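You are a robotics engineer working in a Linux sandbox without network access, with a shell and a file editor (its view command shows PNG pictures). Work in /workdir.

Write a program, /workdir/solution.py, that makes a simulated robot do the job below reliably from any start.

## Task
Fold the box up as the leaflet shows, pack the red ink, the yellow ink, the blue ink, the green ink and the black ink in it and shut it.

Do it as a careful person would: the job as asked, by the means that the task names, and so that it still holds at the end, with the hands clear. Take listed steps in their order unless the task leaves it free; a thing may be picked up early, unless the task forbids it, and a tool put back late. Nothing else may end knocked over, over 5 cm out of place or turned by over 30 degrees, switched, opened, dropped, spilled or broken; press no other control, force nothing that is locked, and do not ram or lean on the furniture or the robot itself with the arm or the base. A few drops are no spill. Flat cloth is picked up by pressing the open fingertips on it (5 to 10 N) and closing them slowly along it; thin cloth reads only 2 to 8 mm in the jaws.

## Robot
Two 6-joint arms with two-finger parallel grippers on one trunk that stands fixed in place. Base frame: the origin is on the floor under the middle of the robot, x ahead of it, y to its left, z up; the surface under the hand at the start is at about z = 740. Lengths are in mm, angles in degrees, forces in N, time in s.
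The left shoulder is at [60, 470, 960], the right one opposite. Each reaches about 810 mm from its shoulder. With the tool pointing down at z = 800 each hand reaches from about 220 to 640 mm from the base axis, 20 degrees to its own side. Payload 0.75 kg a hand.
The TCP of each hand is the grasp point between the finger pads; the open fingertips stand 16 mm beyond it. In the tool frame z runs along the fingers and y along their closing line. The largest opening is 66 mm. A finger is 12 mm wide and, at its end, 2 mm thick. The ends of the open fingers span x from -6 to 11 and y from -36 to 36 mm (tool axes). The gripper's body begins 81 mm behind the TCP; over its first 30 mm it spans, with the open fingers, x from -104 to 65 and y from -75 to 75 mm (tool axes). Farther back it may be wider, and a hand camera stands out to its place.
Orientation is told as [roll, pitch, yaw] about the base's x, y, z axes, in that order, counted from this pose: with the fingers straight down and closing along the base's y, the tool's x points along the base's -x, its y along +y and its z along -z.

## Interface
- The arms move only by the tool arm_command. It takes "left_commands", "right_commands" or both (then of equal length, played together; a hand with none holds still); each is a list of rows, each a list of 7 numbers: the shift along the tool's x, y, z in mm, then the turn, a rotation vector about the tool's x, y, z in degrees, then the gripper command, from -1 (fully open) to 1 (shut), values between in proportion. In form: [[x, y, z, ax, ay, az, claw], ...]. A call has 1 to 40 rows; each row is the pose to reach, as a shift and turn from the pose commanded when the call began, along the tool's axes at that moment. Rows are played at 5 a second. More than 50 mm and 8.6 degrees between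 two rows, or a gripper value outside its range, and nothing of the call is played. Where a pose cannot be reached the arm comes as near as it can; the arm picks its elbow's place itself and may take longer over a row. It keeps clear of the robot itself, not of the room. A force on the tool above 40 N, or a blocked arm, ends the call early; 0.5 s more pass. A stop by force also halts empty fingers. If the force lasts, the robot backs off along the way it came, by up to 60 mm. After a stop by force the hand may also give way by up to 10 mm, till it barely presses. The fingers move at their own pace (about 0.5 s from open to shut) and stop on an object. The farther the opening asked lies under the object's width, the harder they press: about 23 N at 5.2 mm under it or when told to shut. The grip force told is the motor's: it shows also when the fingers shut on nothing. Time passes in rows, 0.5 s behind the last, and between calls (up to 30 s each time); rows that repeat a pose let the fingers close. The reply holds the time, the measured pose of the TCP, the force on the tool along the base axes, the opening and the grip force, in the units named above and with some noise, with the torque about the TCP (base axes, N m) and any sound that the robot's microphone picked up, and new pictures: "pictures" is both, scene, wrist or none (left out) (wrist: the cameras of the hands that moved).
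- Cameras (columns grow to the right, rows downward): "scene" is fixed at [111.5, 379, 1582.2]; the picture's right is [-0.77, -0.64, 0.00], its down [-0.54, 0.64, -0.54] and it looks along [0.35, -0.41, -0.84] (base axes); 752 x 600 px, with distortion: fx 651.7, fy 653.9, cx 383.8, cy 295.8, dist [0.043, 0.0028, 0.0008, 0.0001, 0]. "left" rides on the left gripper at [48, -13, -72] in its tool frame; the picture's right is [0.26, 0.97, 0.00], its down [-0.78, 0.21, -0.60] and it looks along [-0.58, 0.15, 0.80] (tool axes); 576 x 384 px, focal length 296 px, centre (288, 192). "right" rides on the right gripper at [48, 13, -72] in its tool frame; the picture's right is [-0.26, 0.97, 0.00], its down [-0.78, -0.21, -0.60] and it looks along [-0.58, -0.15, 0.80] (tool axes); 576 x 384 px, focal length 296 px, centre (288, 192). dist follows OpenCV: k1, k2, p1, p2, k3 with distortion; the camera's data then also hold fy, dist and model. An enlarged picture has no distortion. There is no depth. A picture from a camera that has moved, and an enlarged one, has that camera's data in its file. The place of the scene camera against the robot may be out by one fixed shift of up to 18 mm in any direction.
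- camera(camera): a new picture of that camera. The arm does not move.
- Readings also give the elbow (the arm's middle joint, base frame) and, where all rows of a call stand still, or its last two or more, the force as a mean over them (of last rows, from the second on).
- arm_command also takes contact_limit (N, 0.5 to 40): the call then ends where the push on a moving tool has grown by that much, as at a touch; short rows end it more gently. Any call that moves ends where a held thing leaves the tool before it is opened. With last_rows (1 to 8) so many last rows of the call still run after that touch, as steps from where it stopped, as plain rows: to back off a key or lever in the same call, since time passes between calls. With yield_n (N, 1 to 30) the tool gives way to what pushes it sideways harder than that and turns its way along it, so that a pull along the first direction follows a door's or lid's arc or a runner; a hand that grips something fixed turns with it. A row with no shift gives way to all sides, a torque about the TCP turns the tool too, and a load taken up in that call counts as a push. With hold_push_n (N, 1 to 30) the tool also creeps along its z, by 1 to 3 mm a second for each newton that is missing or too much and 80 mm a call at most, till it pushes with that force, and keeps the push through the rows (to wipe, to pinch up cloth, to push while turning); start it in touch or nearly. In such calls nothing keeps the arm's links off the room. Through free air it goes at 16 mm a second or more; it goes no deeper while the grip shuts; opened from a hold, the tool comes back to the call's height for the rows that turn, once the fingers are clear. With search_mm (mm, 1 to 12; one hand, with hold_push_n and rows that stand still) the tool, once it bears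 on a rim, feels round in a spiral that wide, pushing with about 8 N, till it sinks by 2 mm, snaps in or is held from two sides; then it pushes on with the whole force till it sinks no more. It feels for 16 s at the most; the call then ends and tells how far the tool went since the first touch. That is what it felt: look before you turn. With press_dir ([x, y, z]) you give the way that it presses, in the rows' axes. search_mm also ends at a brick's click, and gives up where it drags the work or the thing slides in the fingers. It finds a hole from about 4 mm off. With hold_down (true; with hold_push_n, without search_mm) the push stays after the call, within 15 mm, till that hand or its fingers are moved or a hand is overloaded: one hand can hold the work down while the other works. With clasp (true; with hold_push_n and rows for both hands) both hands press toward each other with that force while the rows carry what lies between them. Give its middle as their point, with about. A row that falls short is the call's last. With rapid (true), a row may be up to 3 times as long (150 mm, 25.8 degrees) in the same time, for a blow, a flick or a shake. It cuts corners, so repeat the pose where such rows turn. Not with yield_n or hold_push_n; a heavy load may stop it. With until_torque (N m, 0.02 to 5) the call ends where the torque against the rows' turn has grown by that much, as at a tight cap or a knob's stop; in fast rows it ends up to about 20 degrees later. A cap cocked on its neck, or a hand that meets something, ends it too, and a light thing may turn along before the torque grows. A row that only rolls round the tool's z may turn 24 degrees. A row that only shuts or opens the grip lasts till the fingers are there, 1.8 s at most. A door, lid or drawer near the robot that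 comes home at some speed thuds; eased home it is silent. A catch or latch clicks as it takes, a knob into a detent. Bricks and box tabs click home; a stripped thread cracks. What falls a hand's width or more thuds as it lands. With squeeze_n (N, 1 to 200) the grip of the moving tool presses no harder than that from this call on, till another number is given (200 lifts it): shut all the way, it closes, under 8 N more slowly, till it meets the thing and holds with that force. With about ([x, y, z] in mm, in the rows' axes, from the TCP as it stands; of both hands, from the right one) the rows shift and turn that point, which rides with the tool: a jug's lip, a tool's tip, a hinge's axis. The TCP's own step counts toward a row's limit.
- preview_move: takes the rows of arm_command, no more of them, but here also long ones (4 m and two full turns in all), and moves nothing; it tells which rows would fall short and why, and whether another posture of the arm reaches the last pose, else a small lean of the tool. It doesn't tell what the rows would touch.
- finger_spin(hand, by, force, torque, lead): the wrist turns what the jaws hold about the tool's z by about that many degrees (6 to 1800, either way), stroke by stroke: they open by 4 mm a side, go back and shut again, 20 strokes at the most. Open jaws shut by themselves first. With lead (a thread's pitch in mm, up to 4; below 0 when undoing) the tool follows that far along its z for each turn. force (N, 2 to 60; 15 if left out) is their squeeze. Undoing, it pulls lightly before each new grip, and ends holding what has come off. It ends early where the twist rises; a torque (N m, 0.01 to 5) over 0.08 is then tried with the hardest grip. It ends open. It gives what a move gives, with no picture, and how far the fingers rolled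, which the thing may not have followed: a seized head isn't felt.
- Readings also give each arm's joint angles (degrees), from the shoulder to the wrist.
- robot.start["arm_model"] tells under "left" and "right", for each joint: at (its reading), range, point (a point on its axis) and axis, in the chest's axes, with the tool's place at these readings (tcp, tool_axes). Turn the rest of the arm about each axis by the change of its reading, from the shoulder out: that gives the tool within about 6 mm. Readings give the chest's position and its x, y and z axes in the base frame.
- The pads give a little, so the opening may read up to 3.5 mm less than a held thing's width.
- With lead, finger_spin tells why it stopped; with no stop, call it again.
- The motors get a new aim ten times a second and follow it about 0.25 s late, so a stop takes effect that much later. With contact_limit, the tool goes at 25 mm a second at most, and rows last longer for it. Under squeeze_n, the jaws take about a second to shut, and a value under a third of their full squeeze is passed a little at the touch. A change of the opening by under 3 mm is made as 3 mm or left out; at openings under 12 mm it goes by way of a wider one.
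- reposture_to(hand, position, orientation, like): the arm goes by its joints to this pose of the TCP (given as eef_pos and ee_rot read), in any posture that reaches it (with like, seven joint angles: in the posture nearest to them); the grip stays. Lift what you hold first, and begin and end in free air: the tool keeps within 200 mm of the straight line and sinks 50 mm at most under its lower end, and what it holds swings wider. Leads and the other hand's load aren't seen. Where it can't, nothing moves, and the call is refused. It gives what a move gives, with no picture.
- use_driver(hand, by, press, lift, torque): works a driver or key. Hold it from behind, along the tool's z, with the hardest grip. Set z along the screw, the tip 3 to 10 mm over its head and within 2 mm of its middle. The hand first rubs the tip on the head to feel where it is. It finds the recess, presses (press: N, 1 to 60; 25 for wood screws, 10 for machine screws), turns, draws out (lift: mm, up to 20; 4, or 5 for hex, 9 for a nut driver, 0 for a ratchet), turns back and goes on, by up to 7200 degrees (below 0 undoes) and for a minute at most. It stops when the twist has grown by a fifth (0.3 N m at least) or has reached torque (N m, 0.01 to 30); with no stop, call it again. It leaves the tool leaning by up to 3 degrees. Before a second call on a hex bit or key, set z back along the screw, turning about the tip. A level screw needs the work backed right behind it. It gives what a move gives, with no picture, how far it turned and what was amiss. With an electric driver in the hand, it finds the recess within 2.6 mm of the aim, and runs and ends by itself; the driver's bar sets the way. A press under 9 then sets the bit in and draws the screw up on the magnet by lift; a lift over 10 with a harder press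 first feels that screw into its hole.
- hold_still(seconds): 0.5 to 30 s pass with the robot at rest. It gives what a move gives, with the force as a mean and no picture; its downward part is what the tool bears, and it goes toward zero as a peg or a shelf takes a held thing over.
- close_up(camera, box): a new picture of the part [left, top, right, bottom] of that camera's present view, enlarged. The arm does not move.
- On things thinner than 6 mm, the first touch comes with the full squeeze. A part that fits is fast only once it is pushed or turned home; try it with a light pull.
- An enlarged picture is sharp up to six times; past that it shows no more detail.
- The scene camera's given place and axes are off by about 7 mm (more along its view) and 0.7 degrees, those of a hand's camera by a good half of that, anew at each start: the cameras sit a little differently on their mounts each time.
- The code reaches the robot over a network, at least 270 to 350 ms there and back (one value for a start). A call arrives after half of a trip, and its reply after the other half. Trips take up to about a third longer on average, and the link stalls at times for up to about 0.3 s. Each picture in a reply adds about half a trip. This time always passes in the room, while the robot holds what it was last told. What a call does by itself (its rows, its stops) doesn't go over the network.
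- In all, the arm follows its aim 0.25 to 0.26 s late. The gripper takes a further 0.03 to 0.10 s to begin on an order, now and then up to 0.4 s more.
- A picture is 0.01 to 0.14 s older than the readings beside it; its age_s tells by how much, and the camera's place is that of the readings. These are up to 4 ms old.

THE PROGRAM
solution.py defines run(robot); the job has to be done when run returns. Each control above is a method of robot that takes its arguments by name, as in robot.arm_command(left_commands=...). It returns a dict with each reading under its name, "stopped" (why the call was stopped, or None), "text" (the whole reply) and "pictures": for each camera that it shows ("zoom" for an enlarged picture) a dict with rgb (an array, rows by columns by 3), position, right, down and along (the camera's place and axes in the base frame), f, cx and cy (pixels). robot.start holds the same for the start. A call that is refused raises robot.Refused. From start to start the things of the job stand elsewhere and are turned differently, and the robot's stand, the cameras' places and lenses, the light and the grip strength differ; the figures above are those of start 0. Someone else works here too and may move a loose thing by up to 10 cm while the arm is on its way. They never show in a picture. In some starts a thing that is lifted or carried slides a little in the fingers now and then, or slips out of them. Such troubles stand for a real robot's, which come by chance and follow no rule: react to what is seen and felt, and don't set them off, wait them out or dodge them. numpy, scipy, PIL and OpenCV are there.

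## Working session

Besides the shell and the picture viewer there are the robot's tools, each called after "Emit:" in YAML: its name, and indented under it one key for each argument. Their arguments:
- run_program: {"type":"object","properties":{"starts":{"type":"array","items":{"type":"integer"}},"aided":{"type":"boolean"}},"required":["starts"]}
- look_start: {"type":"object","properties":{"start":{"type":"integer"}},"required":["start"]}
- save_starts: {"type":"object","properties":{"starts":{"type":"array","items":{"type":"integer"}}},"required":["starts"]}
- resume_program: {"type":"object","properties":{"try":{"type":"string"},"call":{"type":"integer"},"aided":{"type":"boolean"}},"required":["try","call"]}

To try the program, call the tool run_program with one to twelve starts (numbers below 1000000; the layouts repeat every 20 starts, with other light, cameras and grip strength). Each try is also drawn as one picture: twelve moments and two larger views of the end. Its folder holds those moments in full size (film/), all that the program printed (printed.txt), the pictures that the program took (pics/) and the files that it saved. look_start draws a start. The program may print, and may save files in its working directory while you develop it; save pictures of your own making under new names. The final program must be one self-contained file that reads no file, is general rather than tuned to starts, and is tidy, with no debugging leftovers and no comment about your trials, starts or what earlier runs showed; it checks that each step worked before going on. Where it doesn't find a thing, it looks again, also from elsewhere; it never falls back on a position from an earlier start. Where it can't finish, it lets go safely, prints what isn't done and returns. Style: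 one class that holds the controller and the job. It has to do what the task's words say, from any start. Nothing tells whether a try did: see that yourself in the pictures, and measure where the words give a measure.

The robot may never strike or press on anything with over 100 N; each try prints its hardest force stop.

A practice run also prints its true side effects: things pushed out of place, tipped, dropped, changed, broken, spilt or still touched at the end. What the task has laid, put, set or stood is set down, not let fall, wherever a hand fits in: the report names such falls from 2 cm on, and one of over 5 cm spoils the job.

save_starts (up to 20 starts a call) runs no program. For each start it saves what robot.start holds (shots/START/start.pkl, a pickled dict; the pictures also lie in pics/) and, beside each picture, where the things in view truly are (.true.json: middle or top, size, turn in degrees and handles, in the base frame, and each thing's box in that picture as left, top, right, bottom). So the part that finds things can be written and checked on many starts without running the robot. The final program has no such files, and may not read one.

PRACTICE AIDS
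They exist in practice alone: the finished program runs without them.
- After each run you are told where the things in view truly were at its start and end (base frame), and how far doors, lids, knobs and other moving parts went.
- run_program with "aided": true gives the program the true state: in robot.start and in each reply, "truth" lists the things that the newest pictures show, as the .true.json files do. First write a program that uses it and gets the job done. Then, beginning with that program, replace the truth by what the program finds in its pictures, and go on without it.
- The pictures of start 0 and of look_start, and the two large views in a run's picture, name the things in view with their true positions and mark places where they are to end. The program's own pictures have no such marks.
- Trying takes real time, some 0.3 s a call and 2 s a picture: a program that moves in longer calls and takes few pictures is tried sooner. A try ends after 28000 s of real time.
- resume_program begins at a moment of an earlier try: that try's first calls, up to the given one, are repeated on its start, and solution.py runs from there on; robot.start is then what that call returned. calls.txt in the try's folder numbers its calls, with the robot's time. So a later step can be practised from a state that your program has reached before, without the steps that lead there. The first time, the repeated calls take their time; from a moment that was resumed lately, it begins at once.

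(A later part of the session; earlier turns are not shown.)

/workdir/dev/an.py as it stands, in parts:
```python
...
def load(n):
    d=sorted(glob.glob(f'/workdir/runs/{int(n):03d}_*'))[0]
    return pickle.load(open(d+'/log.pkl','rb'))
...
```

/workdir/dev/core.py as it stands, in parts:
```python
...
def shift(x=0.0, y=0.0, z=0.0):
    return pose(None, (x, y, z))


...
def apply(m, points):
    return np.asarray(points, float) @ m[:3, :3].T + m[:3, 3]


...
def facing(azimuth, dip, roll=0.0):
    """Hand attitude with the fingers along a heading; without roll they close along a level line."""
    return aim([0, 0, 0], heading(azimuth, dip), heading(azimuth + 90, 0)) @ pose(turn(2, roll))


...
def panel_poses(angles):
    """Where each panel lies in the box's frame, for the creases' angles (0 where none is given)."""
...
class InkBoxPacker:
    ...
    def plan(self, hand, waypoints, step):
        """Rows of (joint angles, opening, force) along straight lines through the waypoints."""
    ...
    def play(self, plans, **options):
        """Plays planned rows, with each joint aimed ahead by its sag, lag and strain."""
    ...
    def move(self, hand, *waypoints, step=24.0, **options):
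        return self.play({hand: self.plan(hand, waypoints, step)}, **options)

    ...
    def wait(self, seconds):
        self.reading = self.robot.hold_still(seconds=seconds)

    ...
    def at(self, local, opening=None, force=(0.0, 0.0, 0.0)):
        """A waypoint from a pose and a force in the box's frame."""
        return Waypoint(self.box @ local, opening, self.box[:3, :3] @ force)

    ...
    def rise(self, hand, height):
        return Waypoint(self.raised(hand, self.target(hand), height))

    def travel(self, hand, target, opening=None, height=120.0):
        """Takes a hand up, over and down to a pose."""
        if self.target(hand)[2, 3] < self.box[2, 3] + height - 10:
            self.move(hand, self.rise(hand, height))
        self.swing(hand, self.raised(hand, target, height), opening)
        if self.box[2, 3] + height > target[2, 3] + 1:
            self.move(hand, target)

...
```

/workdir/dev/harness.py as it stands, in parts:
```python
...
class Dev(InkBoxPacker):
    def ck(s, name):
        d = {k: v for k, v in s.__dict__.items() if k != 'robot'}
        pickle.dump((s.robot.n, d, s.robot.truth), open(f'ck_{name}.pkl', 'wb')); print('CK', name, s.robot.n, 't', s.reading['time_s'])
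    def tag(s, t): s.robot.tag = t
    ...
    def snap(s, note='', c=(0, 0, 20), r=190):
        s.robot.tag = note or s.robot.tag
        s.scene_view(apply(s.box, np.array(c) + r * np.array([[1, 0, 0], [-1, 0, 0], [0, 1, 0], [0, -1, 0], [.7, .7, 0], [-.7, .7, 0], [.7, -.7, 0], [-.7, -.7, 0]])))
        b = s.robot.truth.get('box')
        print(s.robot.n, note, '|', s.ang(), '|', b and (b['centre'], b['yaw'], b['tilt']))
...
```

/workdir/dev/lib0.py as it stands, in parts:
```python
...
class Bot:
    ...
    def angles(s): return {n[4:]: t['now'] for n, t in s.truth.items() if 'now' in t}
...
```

Emit:
resume_program:
  try: "044_start11"
  call: 360
  aided: true

```text
start 11: the program ran to its end; ended at 952 s after 75 calls; force stops 0; side effects: none; picture: runs/045_start11/film.png
truly, at the start (base frame, mm): box middle [357.0, -140.0, 741.0], turned -172.0 degrees; red ink middle [418.0, 112.0, 750.0], turned 122.0 degrees; box inside top [357.0, -141.0, 743.0], turned -172.0 degrees; yellow ink middle [327.0, 200.0, 750.0], turned 66.0 degrees; blue ink middle [513.0, 68.0, 750.0], turned 91.0 degrees; green ink middle [403.0, 196.0, 750.0], turned -58.0 degrees; box front wall middle [343.0, -45.0, 741.0], turned to -0.0 degrees (shut 90.0, open 0.0); box wall top middle [339.0, -18.0, 741.0], turned to -0.0 degrees (shut 90.0, open 0.0); box inner wall middle [335.0, 9.0, 741.0], turned to 0.0 degrees (shut 90.0, open 0.0); box right front ear middle [229.0, -59.0, 741.0], turned to -0.0 degrees (shut 90.0, open 0.0); box right side middle [242.0, -156.0, 741.0], turned to 0.0 degrees (shut 90.0, open 0.0); box left front ear middle [457.0, -27.0, 741.0], turned to -0.0 degrees (shut 90.0, open 0.0); box left side middle [471.0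, -123.0, 741.0], turned to 0.0 degrees (shut 90.0, open 0.0); box back wall middle [370.0, -234.0, 741.0], turned to -0.0 degrees (shut 90.0, open 0.0); box right back ear middle [256.0, -250.0, 741.0], turned to 0.0 degrees (shut 90.0, open 0.0); box left back ear middle [484.0, -218.0, 741.0], turned to 0.0 degrees (shut 90.0, open 0.0)
truly, at the end (base frame, mm): box middle [365.0, -72.0, 741.0], turned 179.0 degrees; red ink middle [319.0, -101.0, 753.0], turned 68.0 degrees; box inside top [365.0, -73.0, 743.0], turned 179.0 degrees; yellow ink middle [407.0, -47.0, 753.0], turned 42.0 degrees; blue ink middle [406.0, -102.0, 753.0], turned 94.0 degrees; green ink middle [323.0, -43.0, 753.0], turned -113.0 degrees; black ink middle [365.0, -75.0, 753.0], turned 48.0 degrees; box wall top middle [367.0, -3.0, 790.0], turned to 81.9 degrees (shut 90.0, open 0.0); box front wall middle [367.0, 0.0, 766.0], turned to 89.5 degrees (shut 90.0, open 0.0); box inner wall middle [367.0, -7.0, 767.0], turned to 97.2 degrees (shut 90.0, open 0.0); box right front ear middle [304.0, -2.0, 766.0], turned to 89.6 degrees (shut 90.0, open 0.0); box lid flap middle [361.0, -297.0, 850.0], turned to 70.3 degrees (shut 90.0, open 0.0); box right side middle [273.0, -70.0, 766.0], turned to 88.8 degrees (shut 90.0, open 0.0); box left side middle [457.0, -74.0, 766.0], turned to 88.7 degrees (shut 90.0, open 0.0); box right back ear middle [299.0, -142.0, 766.0], turned to 83.4 degrees (shut 90.0, open 0.0); box left back ear middle [429.0, -144.0, 766.0], turned to 83.8 degrees (shut 90.0, open 0.0)
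truly, parts that move: box front wall turns from 90 (shut) to 0 (open) degrees: -0 at the start, -0 to 89.6 on the way, 89.5 at the end; box wall top turns from 90 (shut) to 0 (open) degrees: -0 at the start, -0 to 82.4 on the way, 81.9 at the end; box inner wall turns from 90 (shut) to 0 (open) degrees: 0 at the start, 0 to 98.8 on the way, 97.2 at the end; box right front ear turns from 90 (shut) to 0 (open) degrees: -0 at the start, -0 to 89.6 on the way, 89.6 at the end; box right side turns from 90 (shut) to 0 (open) degrees: 0 at the start, 0 to 88.9 on the way, 88.8 at the end; box left front ear turns from 90 (shut) to 0 (open) degrees: -0 at the start, -0 to -0 on the way, -0 at the end; box left side turns from 90 (shut) to 0 (open) degrees: 0 at the start, 0 to 88.9 on the way, 88.7 at the end; box back wall turns from 90 (shut) to 0 (open) degrees: -0 at the start, -0 to 55.4 on the way, 29.7 at the end
362 set [ 50 -69   9] F [-4  9  0] bw=31 fw=90 iw=98 lbe=86 lfe=90 llw=86 ls=89 lf=70 rbe=83 rfe=90 rlw=85 rs=89 wt=82 d(2 -10 -0) 
red left 8.2 [ 0.2 -0.2 -0.9] [-0.  -0.3 -0.9] [ 1.  -0.1  0. ]
378 took [ -50 -185    7] F [ 3 -2  5] lbe=84 d(0 0 -0) 
380 put [42 28 10] F [ 1 -3  5]  d(0 0 -0) 
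blue left 7.8 [ 0.4 -0.3 -0.9] [ 0.4 -0.3 -0.9] [0.6 0.8 0. ]
389 took [-147 -143    7] F [ 5 -4  4]  d(0 0 -0) 
391 put [-42  29  11] F [  6 -14   6]  d(0 0 -0) 
green left 9.0 [ 0. -0. -1.] [-0. -0. -1.] [ 1. -0. -0.]
400 took [ -34 -269    7] F [-1  1  7]  d(0 0 -0) 
402 put [ 43 -26  10] F [ 3 -5  5]  d(0 0 -0) 
yellow left 0.0 [ 0.1 -0.3 -0.9] [-0.  -0.3 -0.9] [ 1.  -0.1 -0. ]
411 took [ 108 -278    7] F [1 0 3]  d(0 0 -0) 
413 put [-42 -27  10] F [ 6 -8  6]  d(0 0 -0) 
black left 0.4 [ 0.3 -0.2 -0.9] [ 0.3 -0.1 -0.9] [ 0.4  0.9 -0. ]
422 took [-203 -230    5] F [0 1 5]  d(0 0 -0) 
424 put [ 0  2 12] F [ 0 -3  6]  d(0 0 -0) 
{'yellow': array([-41.6, -25.7,   3. ]), 'black': array([-0.1,  3. ,  3. ]), 'red': array([45.5, 29.8,  3. ]), 'blue': array([-41.5,  29.3,   3. ]), 'green': array([ 42.5, -28.3,   3. ])}
CK packed 435 t 951.4
CK end 435 t 951.4
```

```bash
cd /workdir/dev; cat > parts/75_shut.py <<'E'

    # ---------------------------------------------------------------- shutting

    def behind_lid(self, wall, lid, radius, dip, opening, gap=0.0, push=0.0):
        """A waypoint with the right hand's upper fingertip on the lid's outside, for the creases' angles."""
        panel = panel_poses({"back wall": wall, "lid": lid})["lid"]
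        tip = apply(panel, [0, 119.5 + radius, -gap - 1.0])
        return self.at(shift(*tip) @ facing(270, dip, 90) @ shift(y=-opening / 2), opening, push * panel[:3, 2])

    def on_flap(self, wall, lid, flap, gap=0.0, push=0.0):
        """A waypoint with the left hand's fingertips on the flap's outside."""
        panel = panel_poses({"back wall": wall, "lid": lid, "flap": flap})["flap"]
        return self.at(shift(*apply(panel, [0, 277.0, -gap - 2.0])) @ facing(90, 36, 0), 50.0, (0, push, 0))

    def shut(self):
        backing = lambda y, z: self.at(shift(0, y, z) @ facing(90, 36, 0), 50.0)
        self.travel("left", backing(-95, 50).pose, 50.0)
        wall = self.angles["back wall"]
        self.travel("right", self.behind_lid(wall, 0, 170, 22, 36, 16).pose, 36)
        self.find_box()
        self.move("left", backing(-88, 38), backing(-76.5, 38), step=8)
        self.move("right", self.behind_lid(wall, 0, 118, 22, 36, 10), self.behind_lid(wall + 6, 0, 118, 22, 36), step=12)
        self.trace("right", "under")
        self.move("right", *[self.behind_lid(*w) for w in np.linspace((wall + 12, 0, 116, 22, 36), (88, 8, 75, 35, 60), 8)], step=16)
        self.trace("right", "up")
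        for lid in (25, 40, 52, 66):
            self.move("right", self.behind_lid(88, lid, np.interp(lid, [8, 66], [75, 48]), np.interp(lid, [8, 66], [35, 47]), 64, 0, 3), step=8)
            self.trace("right", f"lid {lid}")
        self.find_box()
        self.ck("ajar")
        wall, lid, flap = [self.angles[name] for name in ("back wall", "lid", "flap")]
        self.move("left", backing(-100, 50), backing(-105, 90), self.on_flap(wall, lid, flap, 16), self.on_flap(wall, lid, flap, 2), step=14)
        self.trace("left", "at flap")
        for l, f in ((lid + 2, 90), (lid + 5, 108), (80, 104)):
            self.play({"left": self.plan("left", [self.on_flap(wall, l, f, 0, 5)], 4),
                       "right": self.plan("right", [self.behind_lid(88, 66 + l - lid, 48, 47, 64, 0, 3)], 4)})
            self.trace("left", f"tuck {l:.0f} {f}")
        self.move("left", backing(-100, 85), step=10)
        self.trace("left", "off")
        self.move("right", self.behind_lid(88, 90, 48, 47, 64, 0, 10), step=4)
        self.trace("right", "down")
        self.wait(5)
        self.trace("right", "held")
        self.move("right", self.behind_lid(88, 90, 48, 47, 64, 15), self.rise("right", 140))
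        self.find_box()
        self.trace("right", "free")
E
python3 - <<'E'
from core import *
print(facing(270,47,90).round(2))
E
cat > x7.py <<'E'
def experiment(s):
    s.tag('shut'); s.shut(); s.wait(10); s.snap('end', r=130); s.ck('shut')
E
python3 build.py x7.py 45 packed && python3 geom.py
```

```text
[[ 1.   -0.   -0.    0.  ]
 [-0.   -0.73 -0.68  0.  ]
 [-0.    0.68 -0.73  0.  ]
 [ 0.    0.    0.    1.  ]]
resume 045_start11 call 435
shut Traceback (most recent call last):
  File "/workdir/dev/geom.py", line 75, in dry
    try: ns['experiment'](j)
         ~~~~~~~~~~~~~~~~^^^
  File "<string>", line 969, in experiment
  File "<string>", line 869, in shut
  File "<string>", line 366, in move
  File "<string>", line 313, in plan
  File "<string>", line 274, in joints_for
sol.OutOfReach: the left hand cannot reach [ 365. -221.  851.]

shut llow=36 rlow=23
time 23
```

```bash
cd /workdir/dev; sed -i 's/        self.ck("ajar")/        self.ck("ajar")\n        if getattr(self, "dry", 0): self.angles.update({"back wall": 87, "lid": 66})/' parts/75_shut.py; python3 build.py x7.py 45 packed && python3 geom.py
```

```text
resume 045_start11 call 435
shut llow=36 rlow=23
time 53
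```

Emit:
resume_program:
  try: "045_start11"
  call: 435
  aided: true

```text
start 11: the program ran to its end; ended at 1013 s after 33 calls; force stops 0; side effects: none; picture: runs/046_start11/film.png
truly, at the start (base frame, mm): box middle [357.0, -140.0, 741.0], turned -172.0 degrees; red ink middle [418.0, 112.0, 750.0], turned 122.0 degrees; box inside top [357.0, -141.0, 743.0], turned -172.0 degrees; yellow ink middle [327.0, 200.0, 750.0], turned 66.0 degrees; blue ink middle [513.0, 68.0, 750.0], turned 91.0 degrees; green ink middle [403.0, 196.0, 750.0], turned -58.0 degrees; box front wall middle [343.0, -45.0, 741.0], turned to -0.0 degrees (shut 90.0, open 0.0); box wall top middle [339.0, -18.0, 741.0], turned to -0.0 degrees (shut 90.0, open 0.0); box inner wall middle [335.0, 9.0, 741.0], turned to 0.0 degrees (shut 90.0, open 0.0); box right front ear middle [229.0, -59.0, 741.0], turned to -0.0 degrees (shut 90.0, open 0.0); box right side middle [242.0, -156.0, 741.0], turned to 0.0 degrees (shut 90.0, open 0.0); box left front ear middle [457.0, -27.0, 741.0], turned to -0.0 degrees (shut 90.0, open 0.0); box left side middle [471.0, -123.0, 741.0], turned to 0.0 degrees (shut 90.0, open 0.0); box back wall middle [370.0, -234.0, 741.0], turned to -0.0 degrees (shut 90.0, open 0.0); box right back ear middle [256.0, -250.0, 741.0], turned to 0.0 degrees (shut 90.0, open 0.0); box left back ear middle [484.0, -218.0, 741.0], turned to 0.0 degrees (shut 90.0, open 0.0)
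truly, at the end (base frame, mm): box middle [365.0, -69.0, 741.0], turned 179.0 degrees; box inside top [365.0, -70.0, 743.0], turned 179.0 degrees; box wall top middle [366.0, 0.0, 790.0], turned to 81.9 degrees (shut 90.0, open 0.0); box front wall middle [366.0, 3.0, 766.0], turned to 89.5 degrees (shut 90.0, open 0.0); box inner wall middle [366.0, -4.0, 767.0], turned to 97.2 degrees (shut 90.0, open 0.0); box lid flap middle [366.0, -9.0, 765.0], turned to 85.0 degrees (shut 90.0, open 0.0); box right front ear middle [304.0, 1.0, 766.0], turned to 89.6 degrees (shut 90.0, open 0.0); box lid middle [365.0, -76.0, 787.0], turned to 94.7 degrees (shut 90.0, open 0.0); box back wall middle [364.0, -141.0, 766.0], turned to 87.5 degrees (shut 90.0, open 0.0); box right back ear middle [299.0, -136.0, 766.0], turned to 89.5 degrees (shut 90.0, open 0.0); box left lid wing middle [453.0, -75.0, 769.0], turned to 87.8 degrees (shut 90.0, open 0.0); box right lid wing middle [277.0, -72.0, 769.0], turned to 87.8 degrees (shut 90.0, open 0.0); box left side middle [457.0, -70.0, 766.0], turned to 89.6 degrees (shut 90.0, open 0.0); box right side middle [273.0, -67.0, 766.0], turned to 89.6 degrees (shut 90.0, open 0.0); box leaflet middle [684.0, -160.0, 873.0], turned -90.0 degrees
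truly, parts that move: box front wall turns from 90 (shut) to 0 (open) degrees: -0 at the start, -0 to 89.6 on the way, 89.5 at the end; box wall top turns from 90 (shut) to 0 (open) degrees: -0 at the start, -0 to 82.4 on the way, 81.9 at the end; box inner wall turns from 90 (shut) to 0 (open) degrees: 0 at the start, 0 to 98.1 on the way, 97.2 at the end; box right front ear turns from 90 (shut) to 0 (open) degrees: -0 at the start, -0 to 89.6 on the way, 89.6 at the end; box right side turns from 90 (shut) to 0 (open) degrees: 0 at the start, 0 to 89.6 on the way, 89.6 at the end; box left front ear turns from 90 (shut) to 0 (open) degrees: -0 at the start, -0 to -0 on the way, -0 at the end; box left side turns from 90 (shut) to 0 (open) degrees: 0 at the start, 0 to 89.6 on the way, 89.6 at the end; box back wall turns from 90 (shut) to 0 (open) degrees: -0 at the start, -0 to 90.5 on the way, 87.5 at the end
445 under [ -1 215  78] F [-6  2 -7] bw=30 fw=90 iw=97 lbe=84 lfe=90 llw=86 ls=89 lf=70 rbe=83 rfe=90 rlw=85 rs=89 wt=82 d(0 0 -0) op36/0
446 up [-1 85 99] F [6 5 3] bw=89 lbe=90 lid=6 d(-0 1 -0) op60/0
447 lid 25 [-1 69 86] F [6 6 4] lid=22 rbe=90 d(-0 1 -0) op63/0
448 lid 40 [-1 58 75] F [3 4 6] lid=37 d(-0 1 -0) op64/1
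449 lid 52 [-1 53 65] F [5 5 7] lid=49 d(-0 1 -0) op64/2
450 lid 66 [-1 52 52] F [5 3 6] lid=63 d(-0 1 -0) op64/1
CK ajar 454 t 978.8
455 at flap [  0 -70  95] F [ 6 -6  4]  d(0 0 -0) op51/0
456 tuck 66 90 [  0 -63  84] F [  6 -10   4] lid=68 lf=85 d(0 0 -0) op50/0
457 tuck 68 108 [ -2 -60  75] F [  5 -10   4] bw=86 lid=77 lf=93 d(-1 1 -0) op51/0
458 tuck 80 104 [ -1 -60  55] F [ 1 -3  8] llw=87 lid=84 lf=108 d(-1 1 -0) op51/0
459 off [ -1 -97  84] F [-6  6 -6] lf=92 d(0 -2 -0) op51/0
460 down [ 0 50 28] F [ 0  0 10] bw=88 lid=94 lf=85 d(0 -1 -0) op64/3
461 held [ 0 50 28] F [ 3  3 11]  d(0 -1 -0) op64/3
466 free [ -2  52 138] F [ 0  0 -6] rlw=88 d(0 0 -0) op63/0
468 end | bw=88 fw=90 iw=97 lbe=90 lfe=90? llw=88? ls=89? lid=95 lf=85 rbe=90 rfe=90 rlw=88? rs=89? wt=82 | ([365.0, -69.0, 741.0], 179.0, 0)
CK shut 468 t 1012.9
CK end 468 t 1012.9
```

```bash
cd /workdir/dev; python3 an.py 46 zoom,left,right 3 520 3:
```

```text
(no output)
```

View /workdir/v.png

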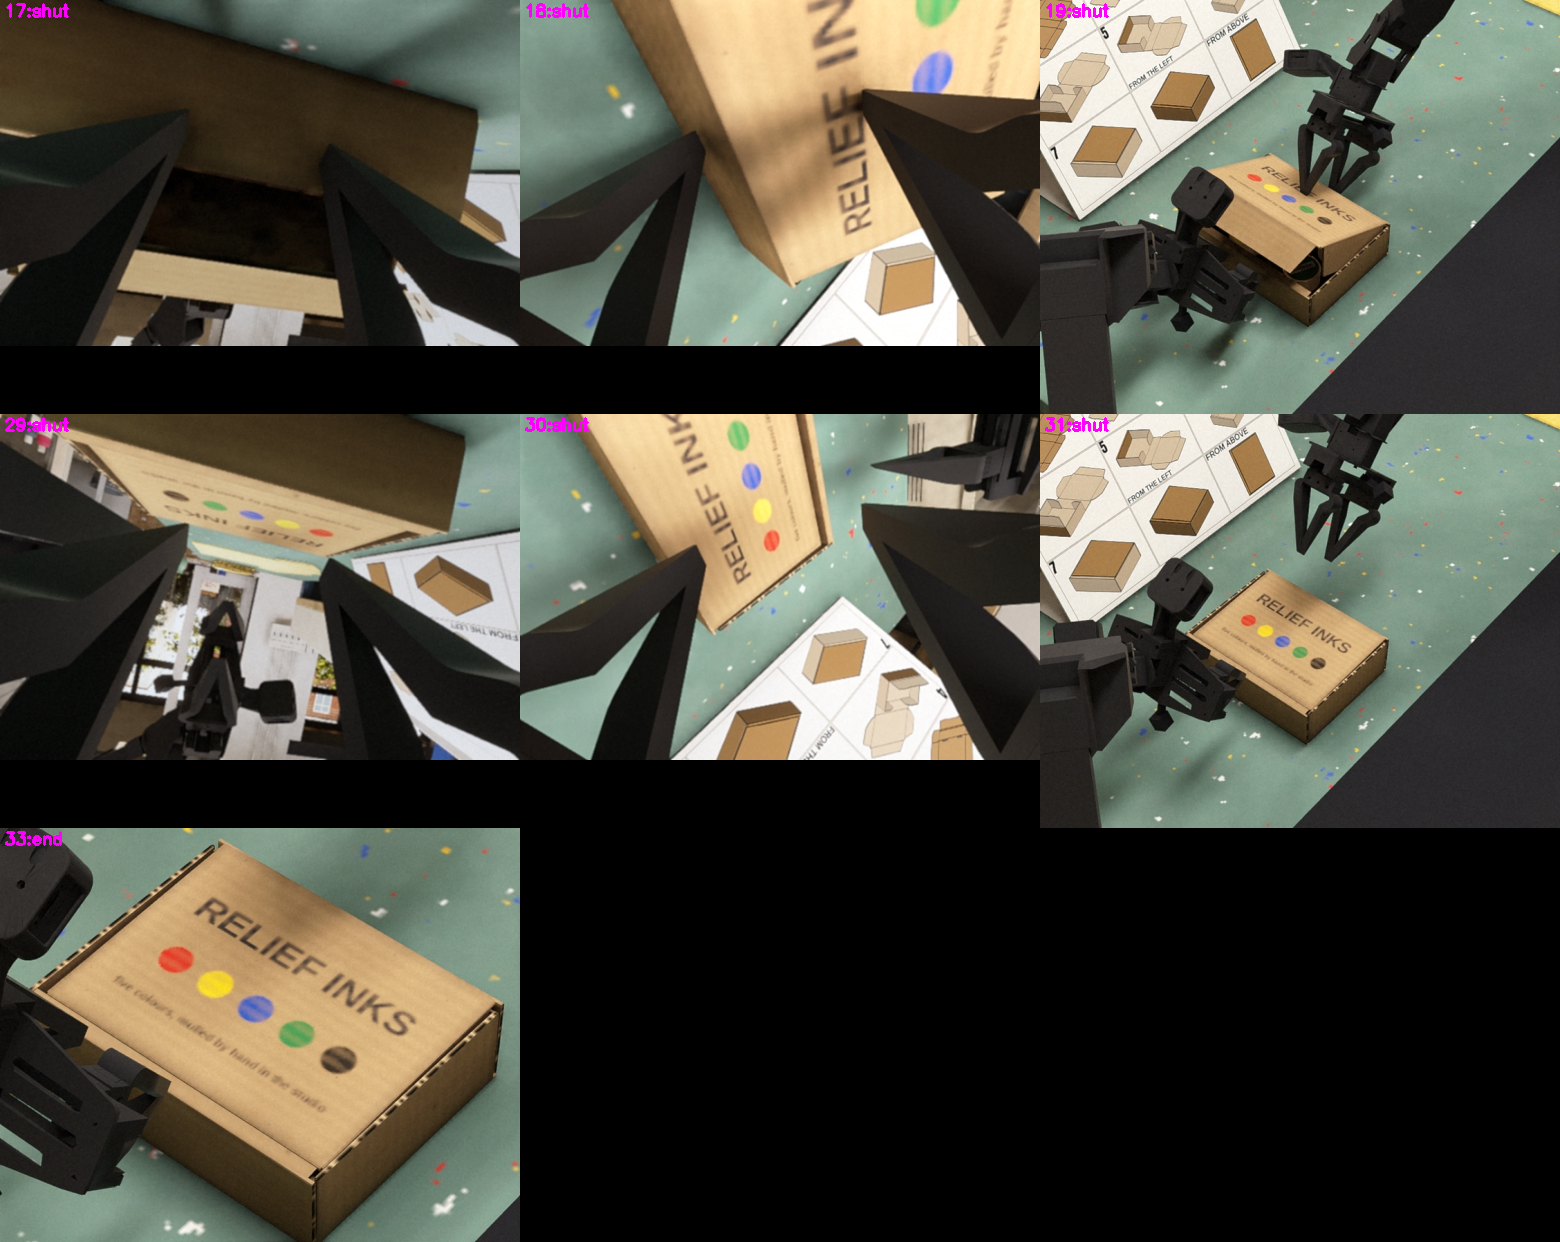

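```bash
cd /workdir/dev; cat top.py lib0.py | head -60; python3 - <<'E'
import json,glob
for k in range(20):
    T={}
    for f in glob.glob(f'/workdir/shots/{k}/pics/*.true.json'):
        d=json.load(open(f)); L=d if isinstance(d,list) else d.get('things',d)
        for t in L: T[t['name']]=t
    b=T['box']; l=T.get('box leaflet')
    print(k,'box',[int(v) for v in b['centre'][:2]],int(b['yaw'])%360,'leaf',l and ([int(v) for v in l['centre']],l['size'],l['yaw']),[(n[:3],int(t['centre'][0]),int(t['centre'][1])) for n,t in T.items() if n.endswith(' ink')])
E
```

```text
import pickle,json
from an import *
ims=[]
for n in range(20):
    st=pickle.load(open(f'/workdir/shots/{n}/start.pkl','rb')); c=st['pictures']['scene']
    c={k:(np.array(v) if isinstance(v,(list,tuple)) else v) for k,v in c.items()}
    X,Y=np.meshgrid(np.arange(740,140,-2.5),np.arange(420,-560,-2.5),indexing='ij')
    uv=proj(c,np.stack([X,Y,0*X+740],-1)).astype(np.float32)
    im=cv2.remap(c['rgb'],uv[...,0],uv[...,1],cv2.INTER_LINEAR)
    for y in (0,200): cv2.line(im,(int((420-y)/2.5),0),(int((420-y)/2.5),300),(255,255,255),1)
    for x in (200,400,600): cv2.line(im,(0,int((740-x)/2.5)),(400,int((740-x)/2.5)),(255,255,255),1)
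    T={}
    for cam in('scene','left','right'):
        t=json.load(open(f'/workdir/shots/{n}/pics/000_{cam}.true.json'))
        for o in (t if isinstance(t,list) else t.get('things',t.get('truth'))): T[o['name']]=o
    for k,o in T.items():
        if k.endswith(' ink'): cv2.circle(im,(int((420-o['centre'][1])/2.5),int((740-o['centre'][0])/2.5)),9,(255,0,255),1)
    ims.append(im)
sheet(ims,4,labels=range(20))
import pickle
import numpy as np
import cv2
from PIL import Image
from scipy.spatial.transform import Rotation as Rot, Slerp
np.set_printoptions(precision=1, suppress=True, linewidth=200)
R0 = np.diag([-1.0, 1.0, -1.0])
def rpy(a): return Rot.from_euler('xyz', a, degrees=True).as_matrix() @ R0
def T(R, p):
    M = np.eye(4); M[:3, :3] = R; M[:3, 3] = p; return M
def rz(a): return Rot.from_euler('z', a, degrees=True).as_matrix()
def unit(v):
    v = np.asarray(v, float); return v / np.linalg.norm(v)
def frame(z, y):
    z = unit(z); y = np.asarray(y, float); y = unit(y - z * (y @ z)); return np.column_stack([np.cross(y, z), y, z])
def ang(Ra, Rb): return np.degrees(Rot.from_matrix(Ra.T @ Rb).magnitude())
def lerp(A, B, s):
    rv = Rot.from_matrix(A[:3, :3].T @ B[:3, :3]).as_rotvec()
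    return T(A[:3, :3] @ Rot.from_rotvec(rv * s).as_matrix(), A[:3, 3] + s * (B[:3, 3] - A[:3, 3]))
class Bot:
    def __init__(s, robot):
        s.robot = robot; s.r = robot.start; s.log = []
        s.cmd = {h: s.read(h) for h in ('left', 'right')}
        s.grip = {h: 1 - 2 * s.r[h + '_opening'] / 66 if s.r[h + '_opening'] > 3 else 1.0 for h in ('left', 'right')}
        s.truth = {}
        s.note(s.r)
    def note(s, r, tag=''):
        s.r = r
        for t in r.get('truth', []) or []: s.truth[t['name']] = t
        s.log.append(dict({k: v for k, v in r.items() if k != 'pictures'}, tag=tag, cmd={h: m.copy() for h, m in s.cmd.items()}, pictures=r.get('pictures', {})))
        return r
    def dump(s): pickle.dump(s.log, open('log.pkl', 'wb'))
    def read(s, h): return T(rpy(s.r[h + '_ee_rot']), s.r[h + '_eef_pos'])
    def box(s):
        b = s.truth['box']; c = np.array(b['centre']); c[2] = 740
        return T(rz(b['yaw']), c)
    def path(s, h, goals, step=40, turn=7):
        out = []; A = s.cmd[h]; g = s.grip[h]
        for G in goals:
            if isinstance(G, tuple): G, g = G
            n = max(1, int(np.ceil(max(np.linalg.norm(G[:3, 3] - A[:3, 3]) / step, ang(A[:3, :3], G[:3, :3]) / turn))))
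0 box [421, -100] 155 leaf None [('red', 296, 247), ('yel', 378, 156), ('blu', 463, 159), ('gre', 456, 235), ('bla', 619, 200)]
1 box [423, -106] 172 leaf None [('red', 642, 124), ('yel', 303, 217), ('blu', 568, 130), ('gre', 318, 143), ('bla', 478, 125)]
2 box [392, -171] 162 leaf None [('red', 358, 139), ('yel', 516, 154), ('blu', 479, 48), ('gre', 444, 155), ('bla', 304, 40)]
3 box [431, -184] 197 leaf None [('red', 371, 74), ('yel', 386, 175), ('blu', 466, 150), ('gre', 492, 45), ('bla', 607, 144)]
4 box [429, -182] 179 leaf None [('red', 392, 164), ('yel', 282, 188), ('blu', 524, 110), ('gre', 303, 55), ('bla', 390, 72)]
5 box [466, -205] 173 leaf None [('red', 316, 10), ('yel', 635, 45), ('blu', 423, 27), ('gre', 360, 119), ('bla', 519, 68)]
6 box [356, -140] 168 leaf None [('red', 507, 65), ('yel', 404, 86), ('blu', 452, 201), ('gre', 271, 125), ('bla', 572, 141)]
7 box [391, -185] 195 leaf None [('red', 510, 48), ('yel', 519, 167), ('blu', 447, 61), ('gre', 654, 96), ('bla', 309, 82)]
8 box [389, -165] 184 leaf None [('red', 306, 88), ('yel', 335, 188), ('blu', 508, 15), ('gre', 540, 88), ('bla', 483, 190)]
9 box [436, -200] 196 leaf None [('red', 318, 92), ('yel', 375, 18), ('blu', 501, 179), ('gre', 392, 104), ('bla', 520, 98)]
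10 box [437, -61] 175 leaf None [('red', 583, 153), ('yel', 396, 236), ('blu', 318, 212), ('gre', 345, 116), ('bla', 516, 154)]
11 box [357, -140] 188 leaf None [('red', 418, 112), ('yel', 327, 200), ('blu', 513, 68), ('gre', 403, 196)]
12 box [410, -173] 166 leaf None [('red', 271, 24), ('yel', 565, 95), ('blu', 279, 118), ('gre', 289, 195), ('bla', 390, 164)]
13 box [318, -250] 183 leaf ([658, -296, 873], [420.0, 193.0, 265.0], -85.0) [('red', 367, -19), ('yel', 461, -28), ('blu', 462, 100), ('gre', 601, -33), ('bla', 347, 57)]
14 box [419, -255] 160 leaf None [('red', 440, 166), ('yel', 312, 152), ('blu', 446, 59), ('gre', 593, 135), ('bla', 333, 57)]
15 box [321, -247] 181 leaf None [('red', 316, -28), ('yel', 436, -38), ('blu', 494, 78), ('gre', 304, 57), ('bla', 544, -52)]
16 box [379, -236] 202 leaf None [('red', 466, 114), ('yel', 533, 113), ('blu', 560, -121), ('gre', 424, -10), ('bla', 349, 105)]
17 box [410, -250] 166 leaf None [('red', 515, 45), ('yel', 382, 56), ('blu', 594, -146), ('gre', 302, -16), ('bla', 537, -29)]
18 box [467, -172] 184 leaf None [('red', 310, 20), ('yel', 587, 37), ('blu', 462, 80), ('gre', 410, 166), ('bla', 319, 94)]
19 box [395, -249] 148 leaf None [('red', 504, 146), ('yel', 341, 79), ('blu', 448, 7), ('gre', 300, 179), ('bla', 524, -29)]
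```

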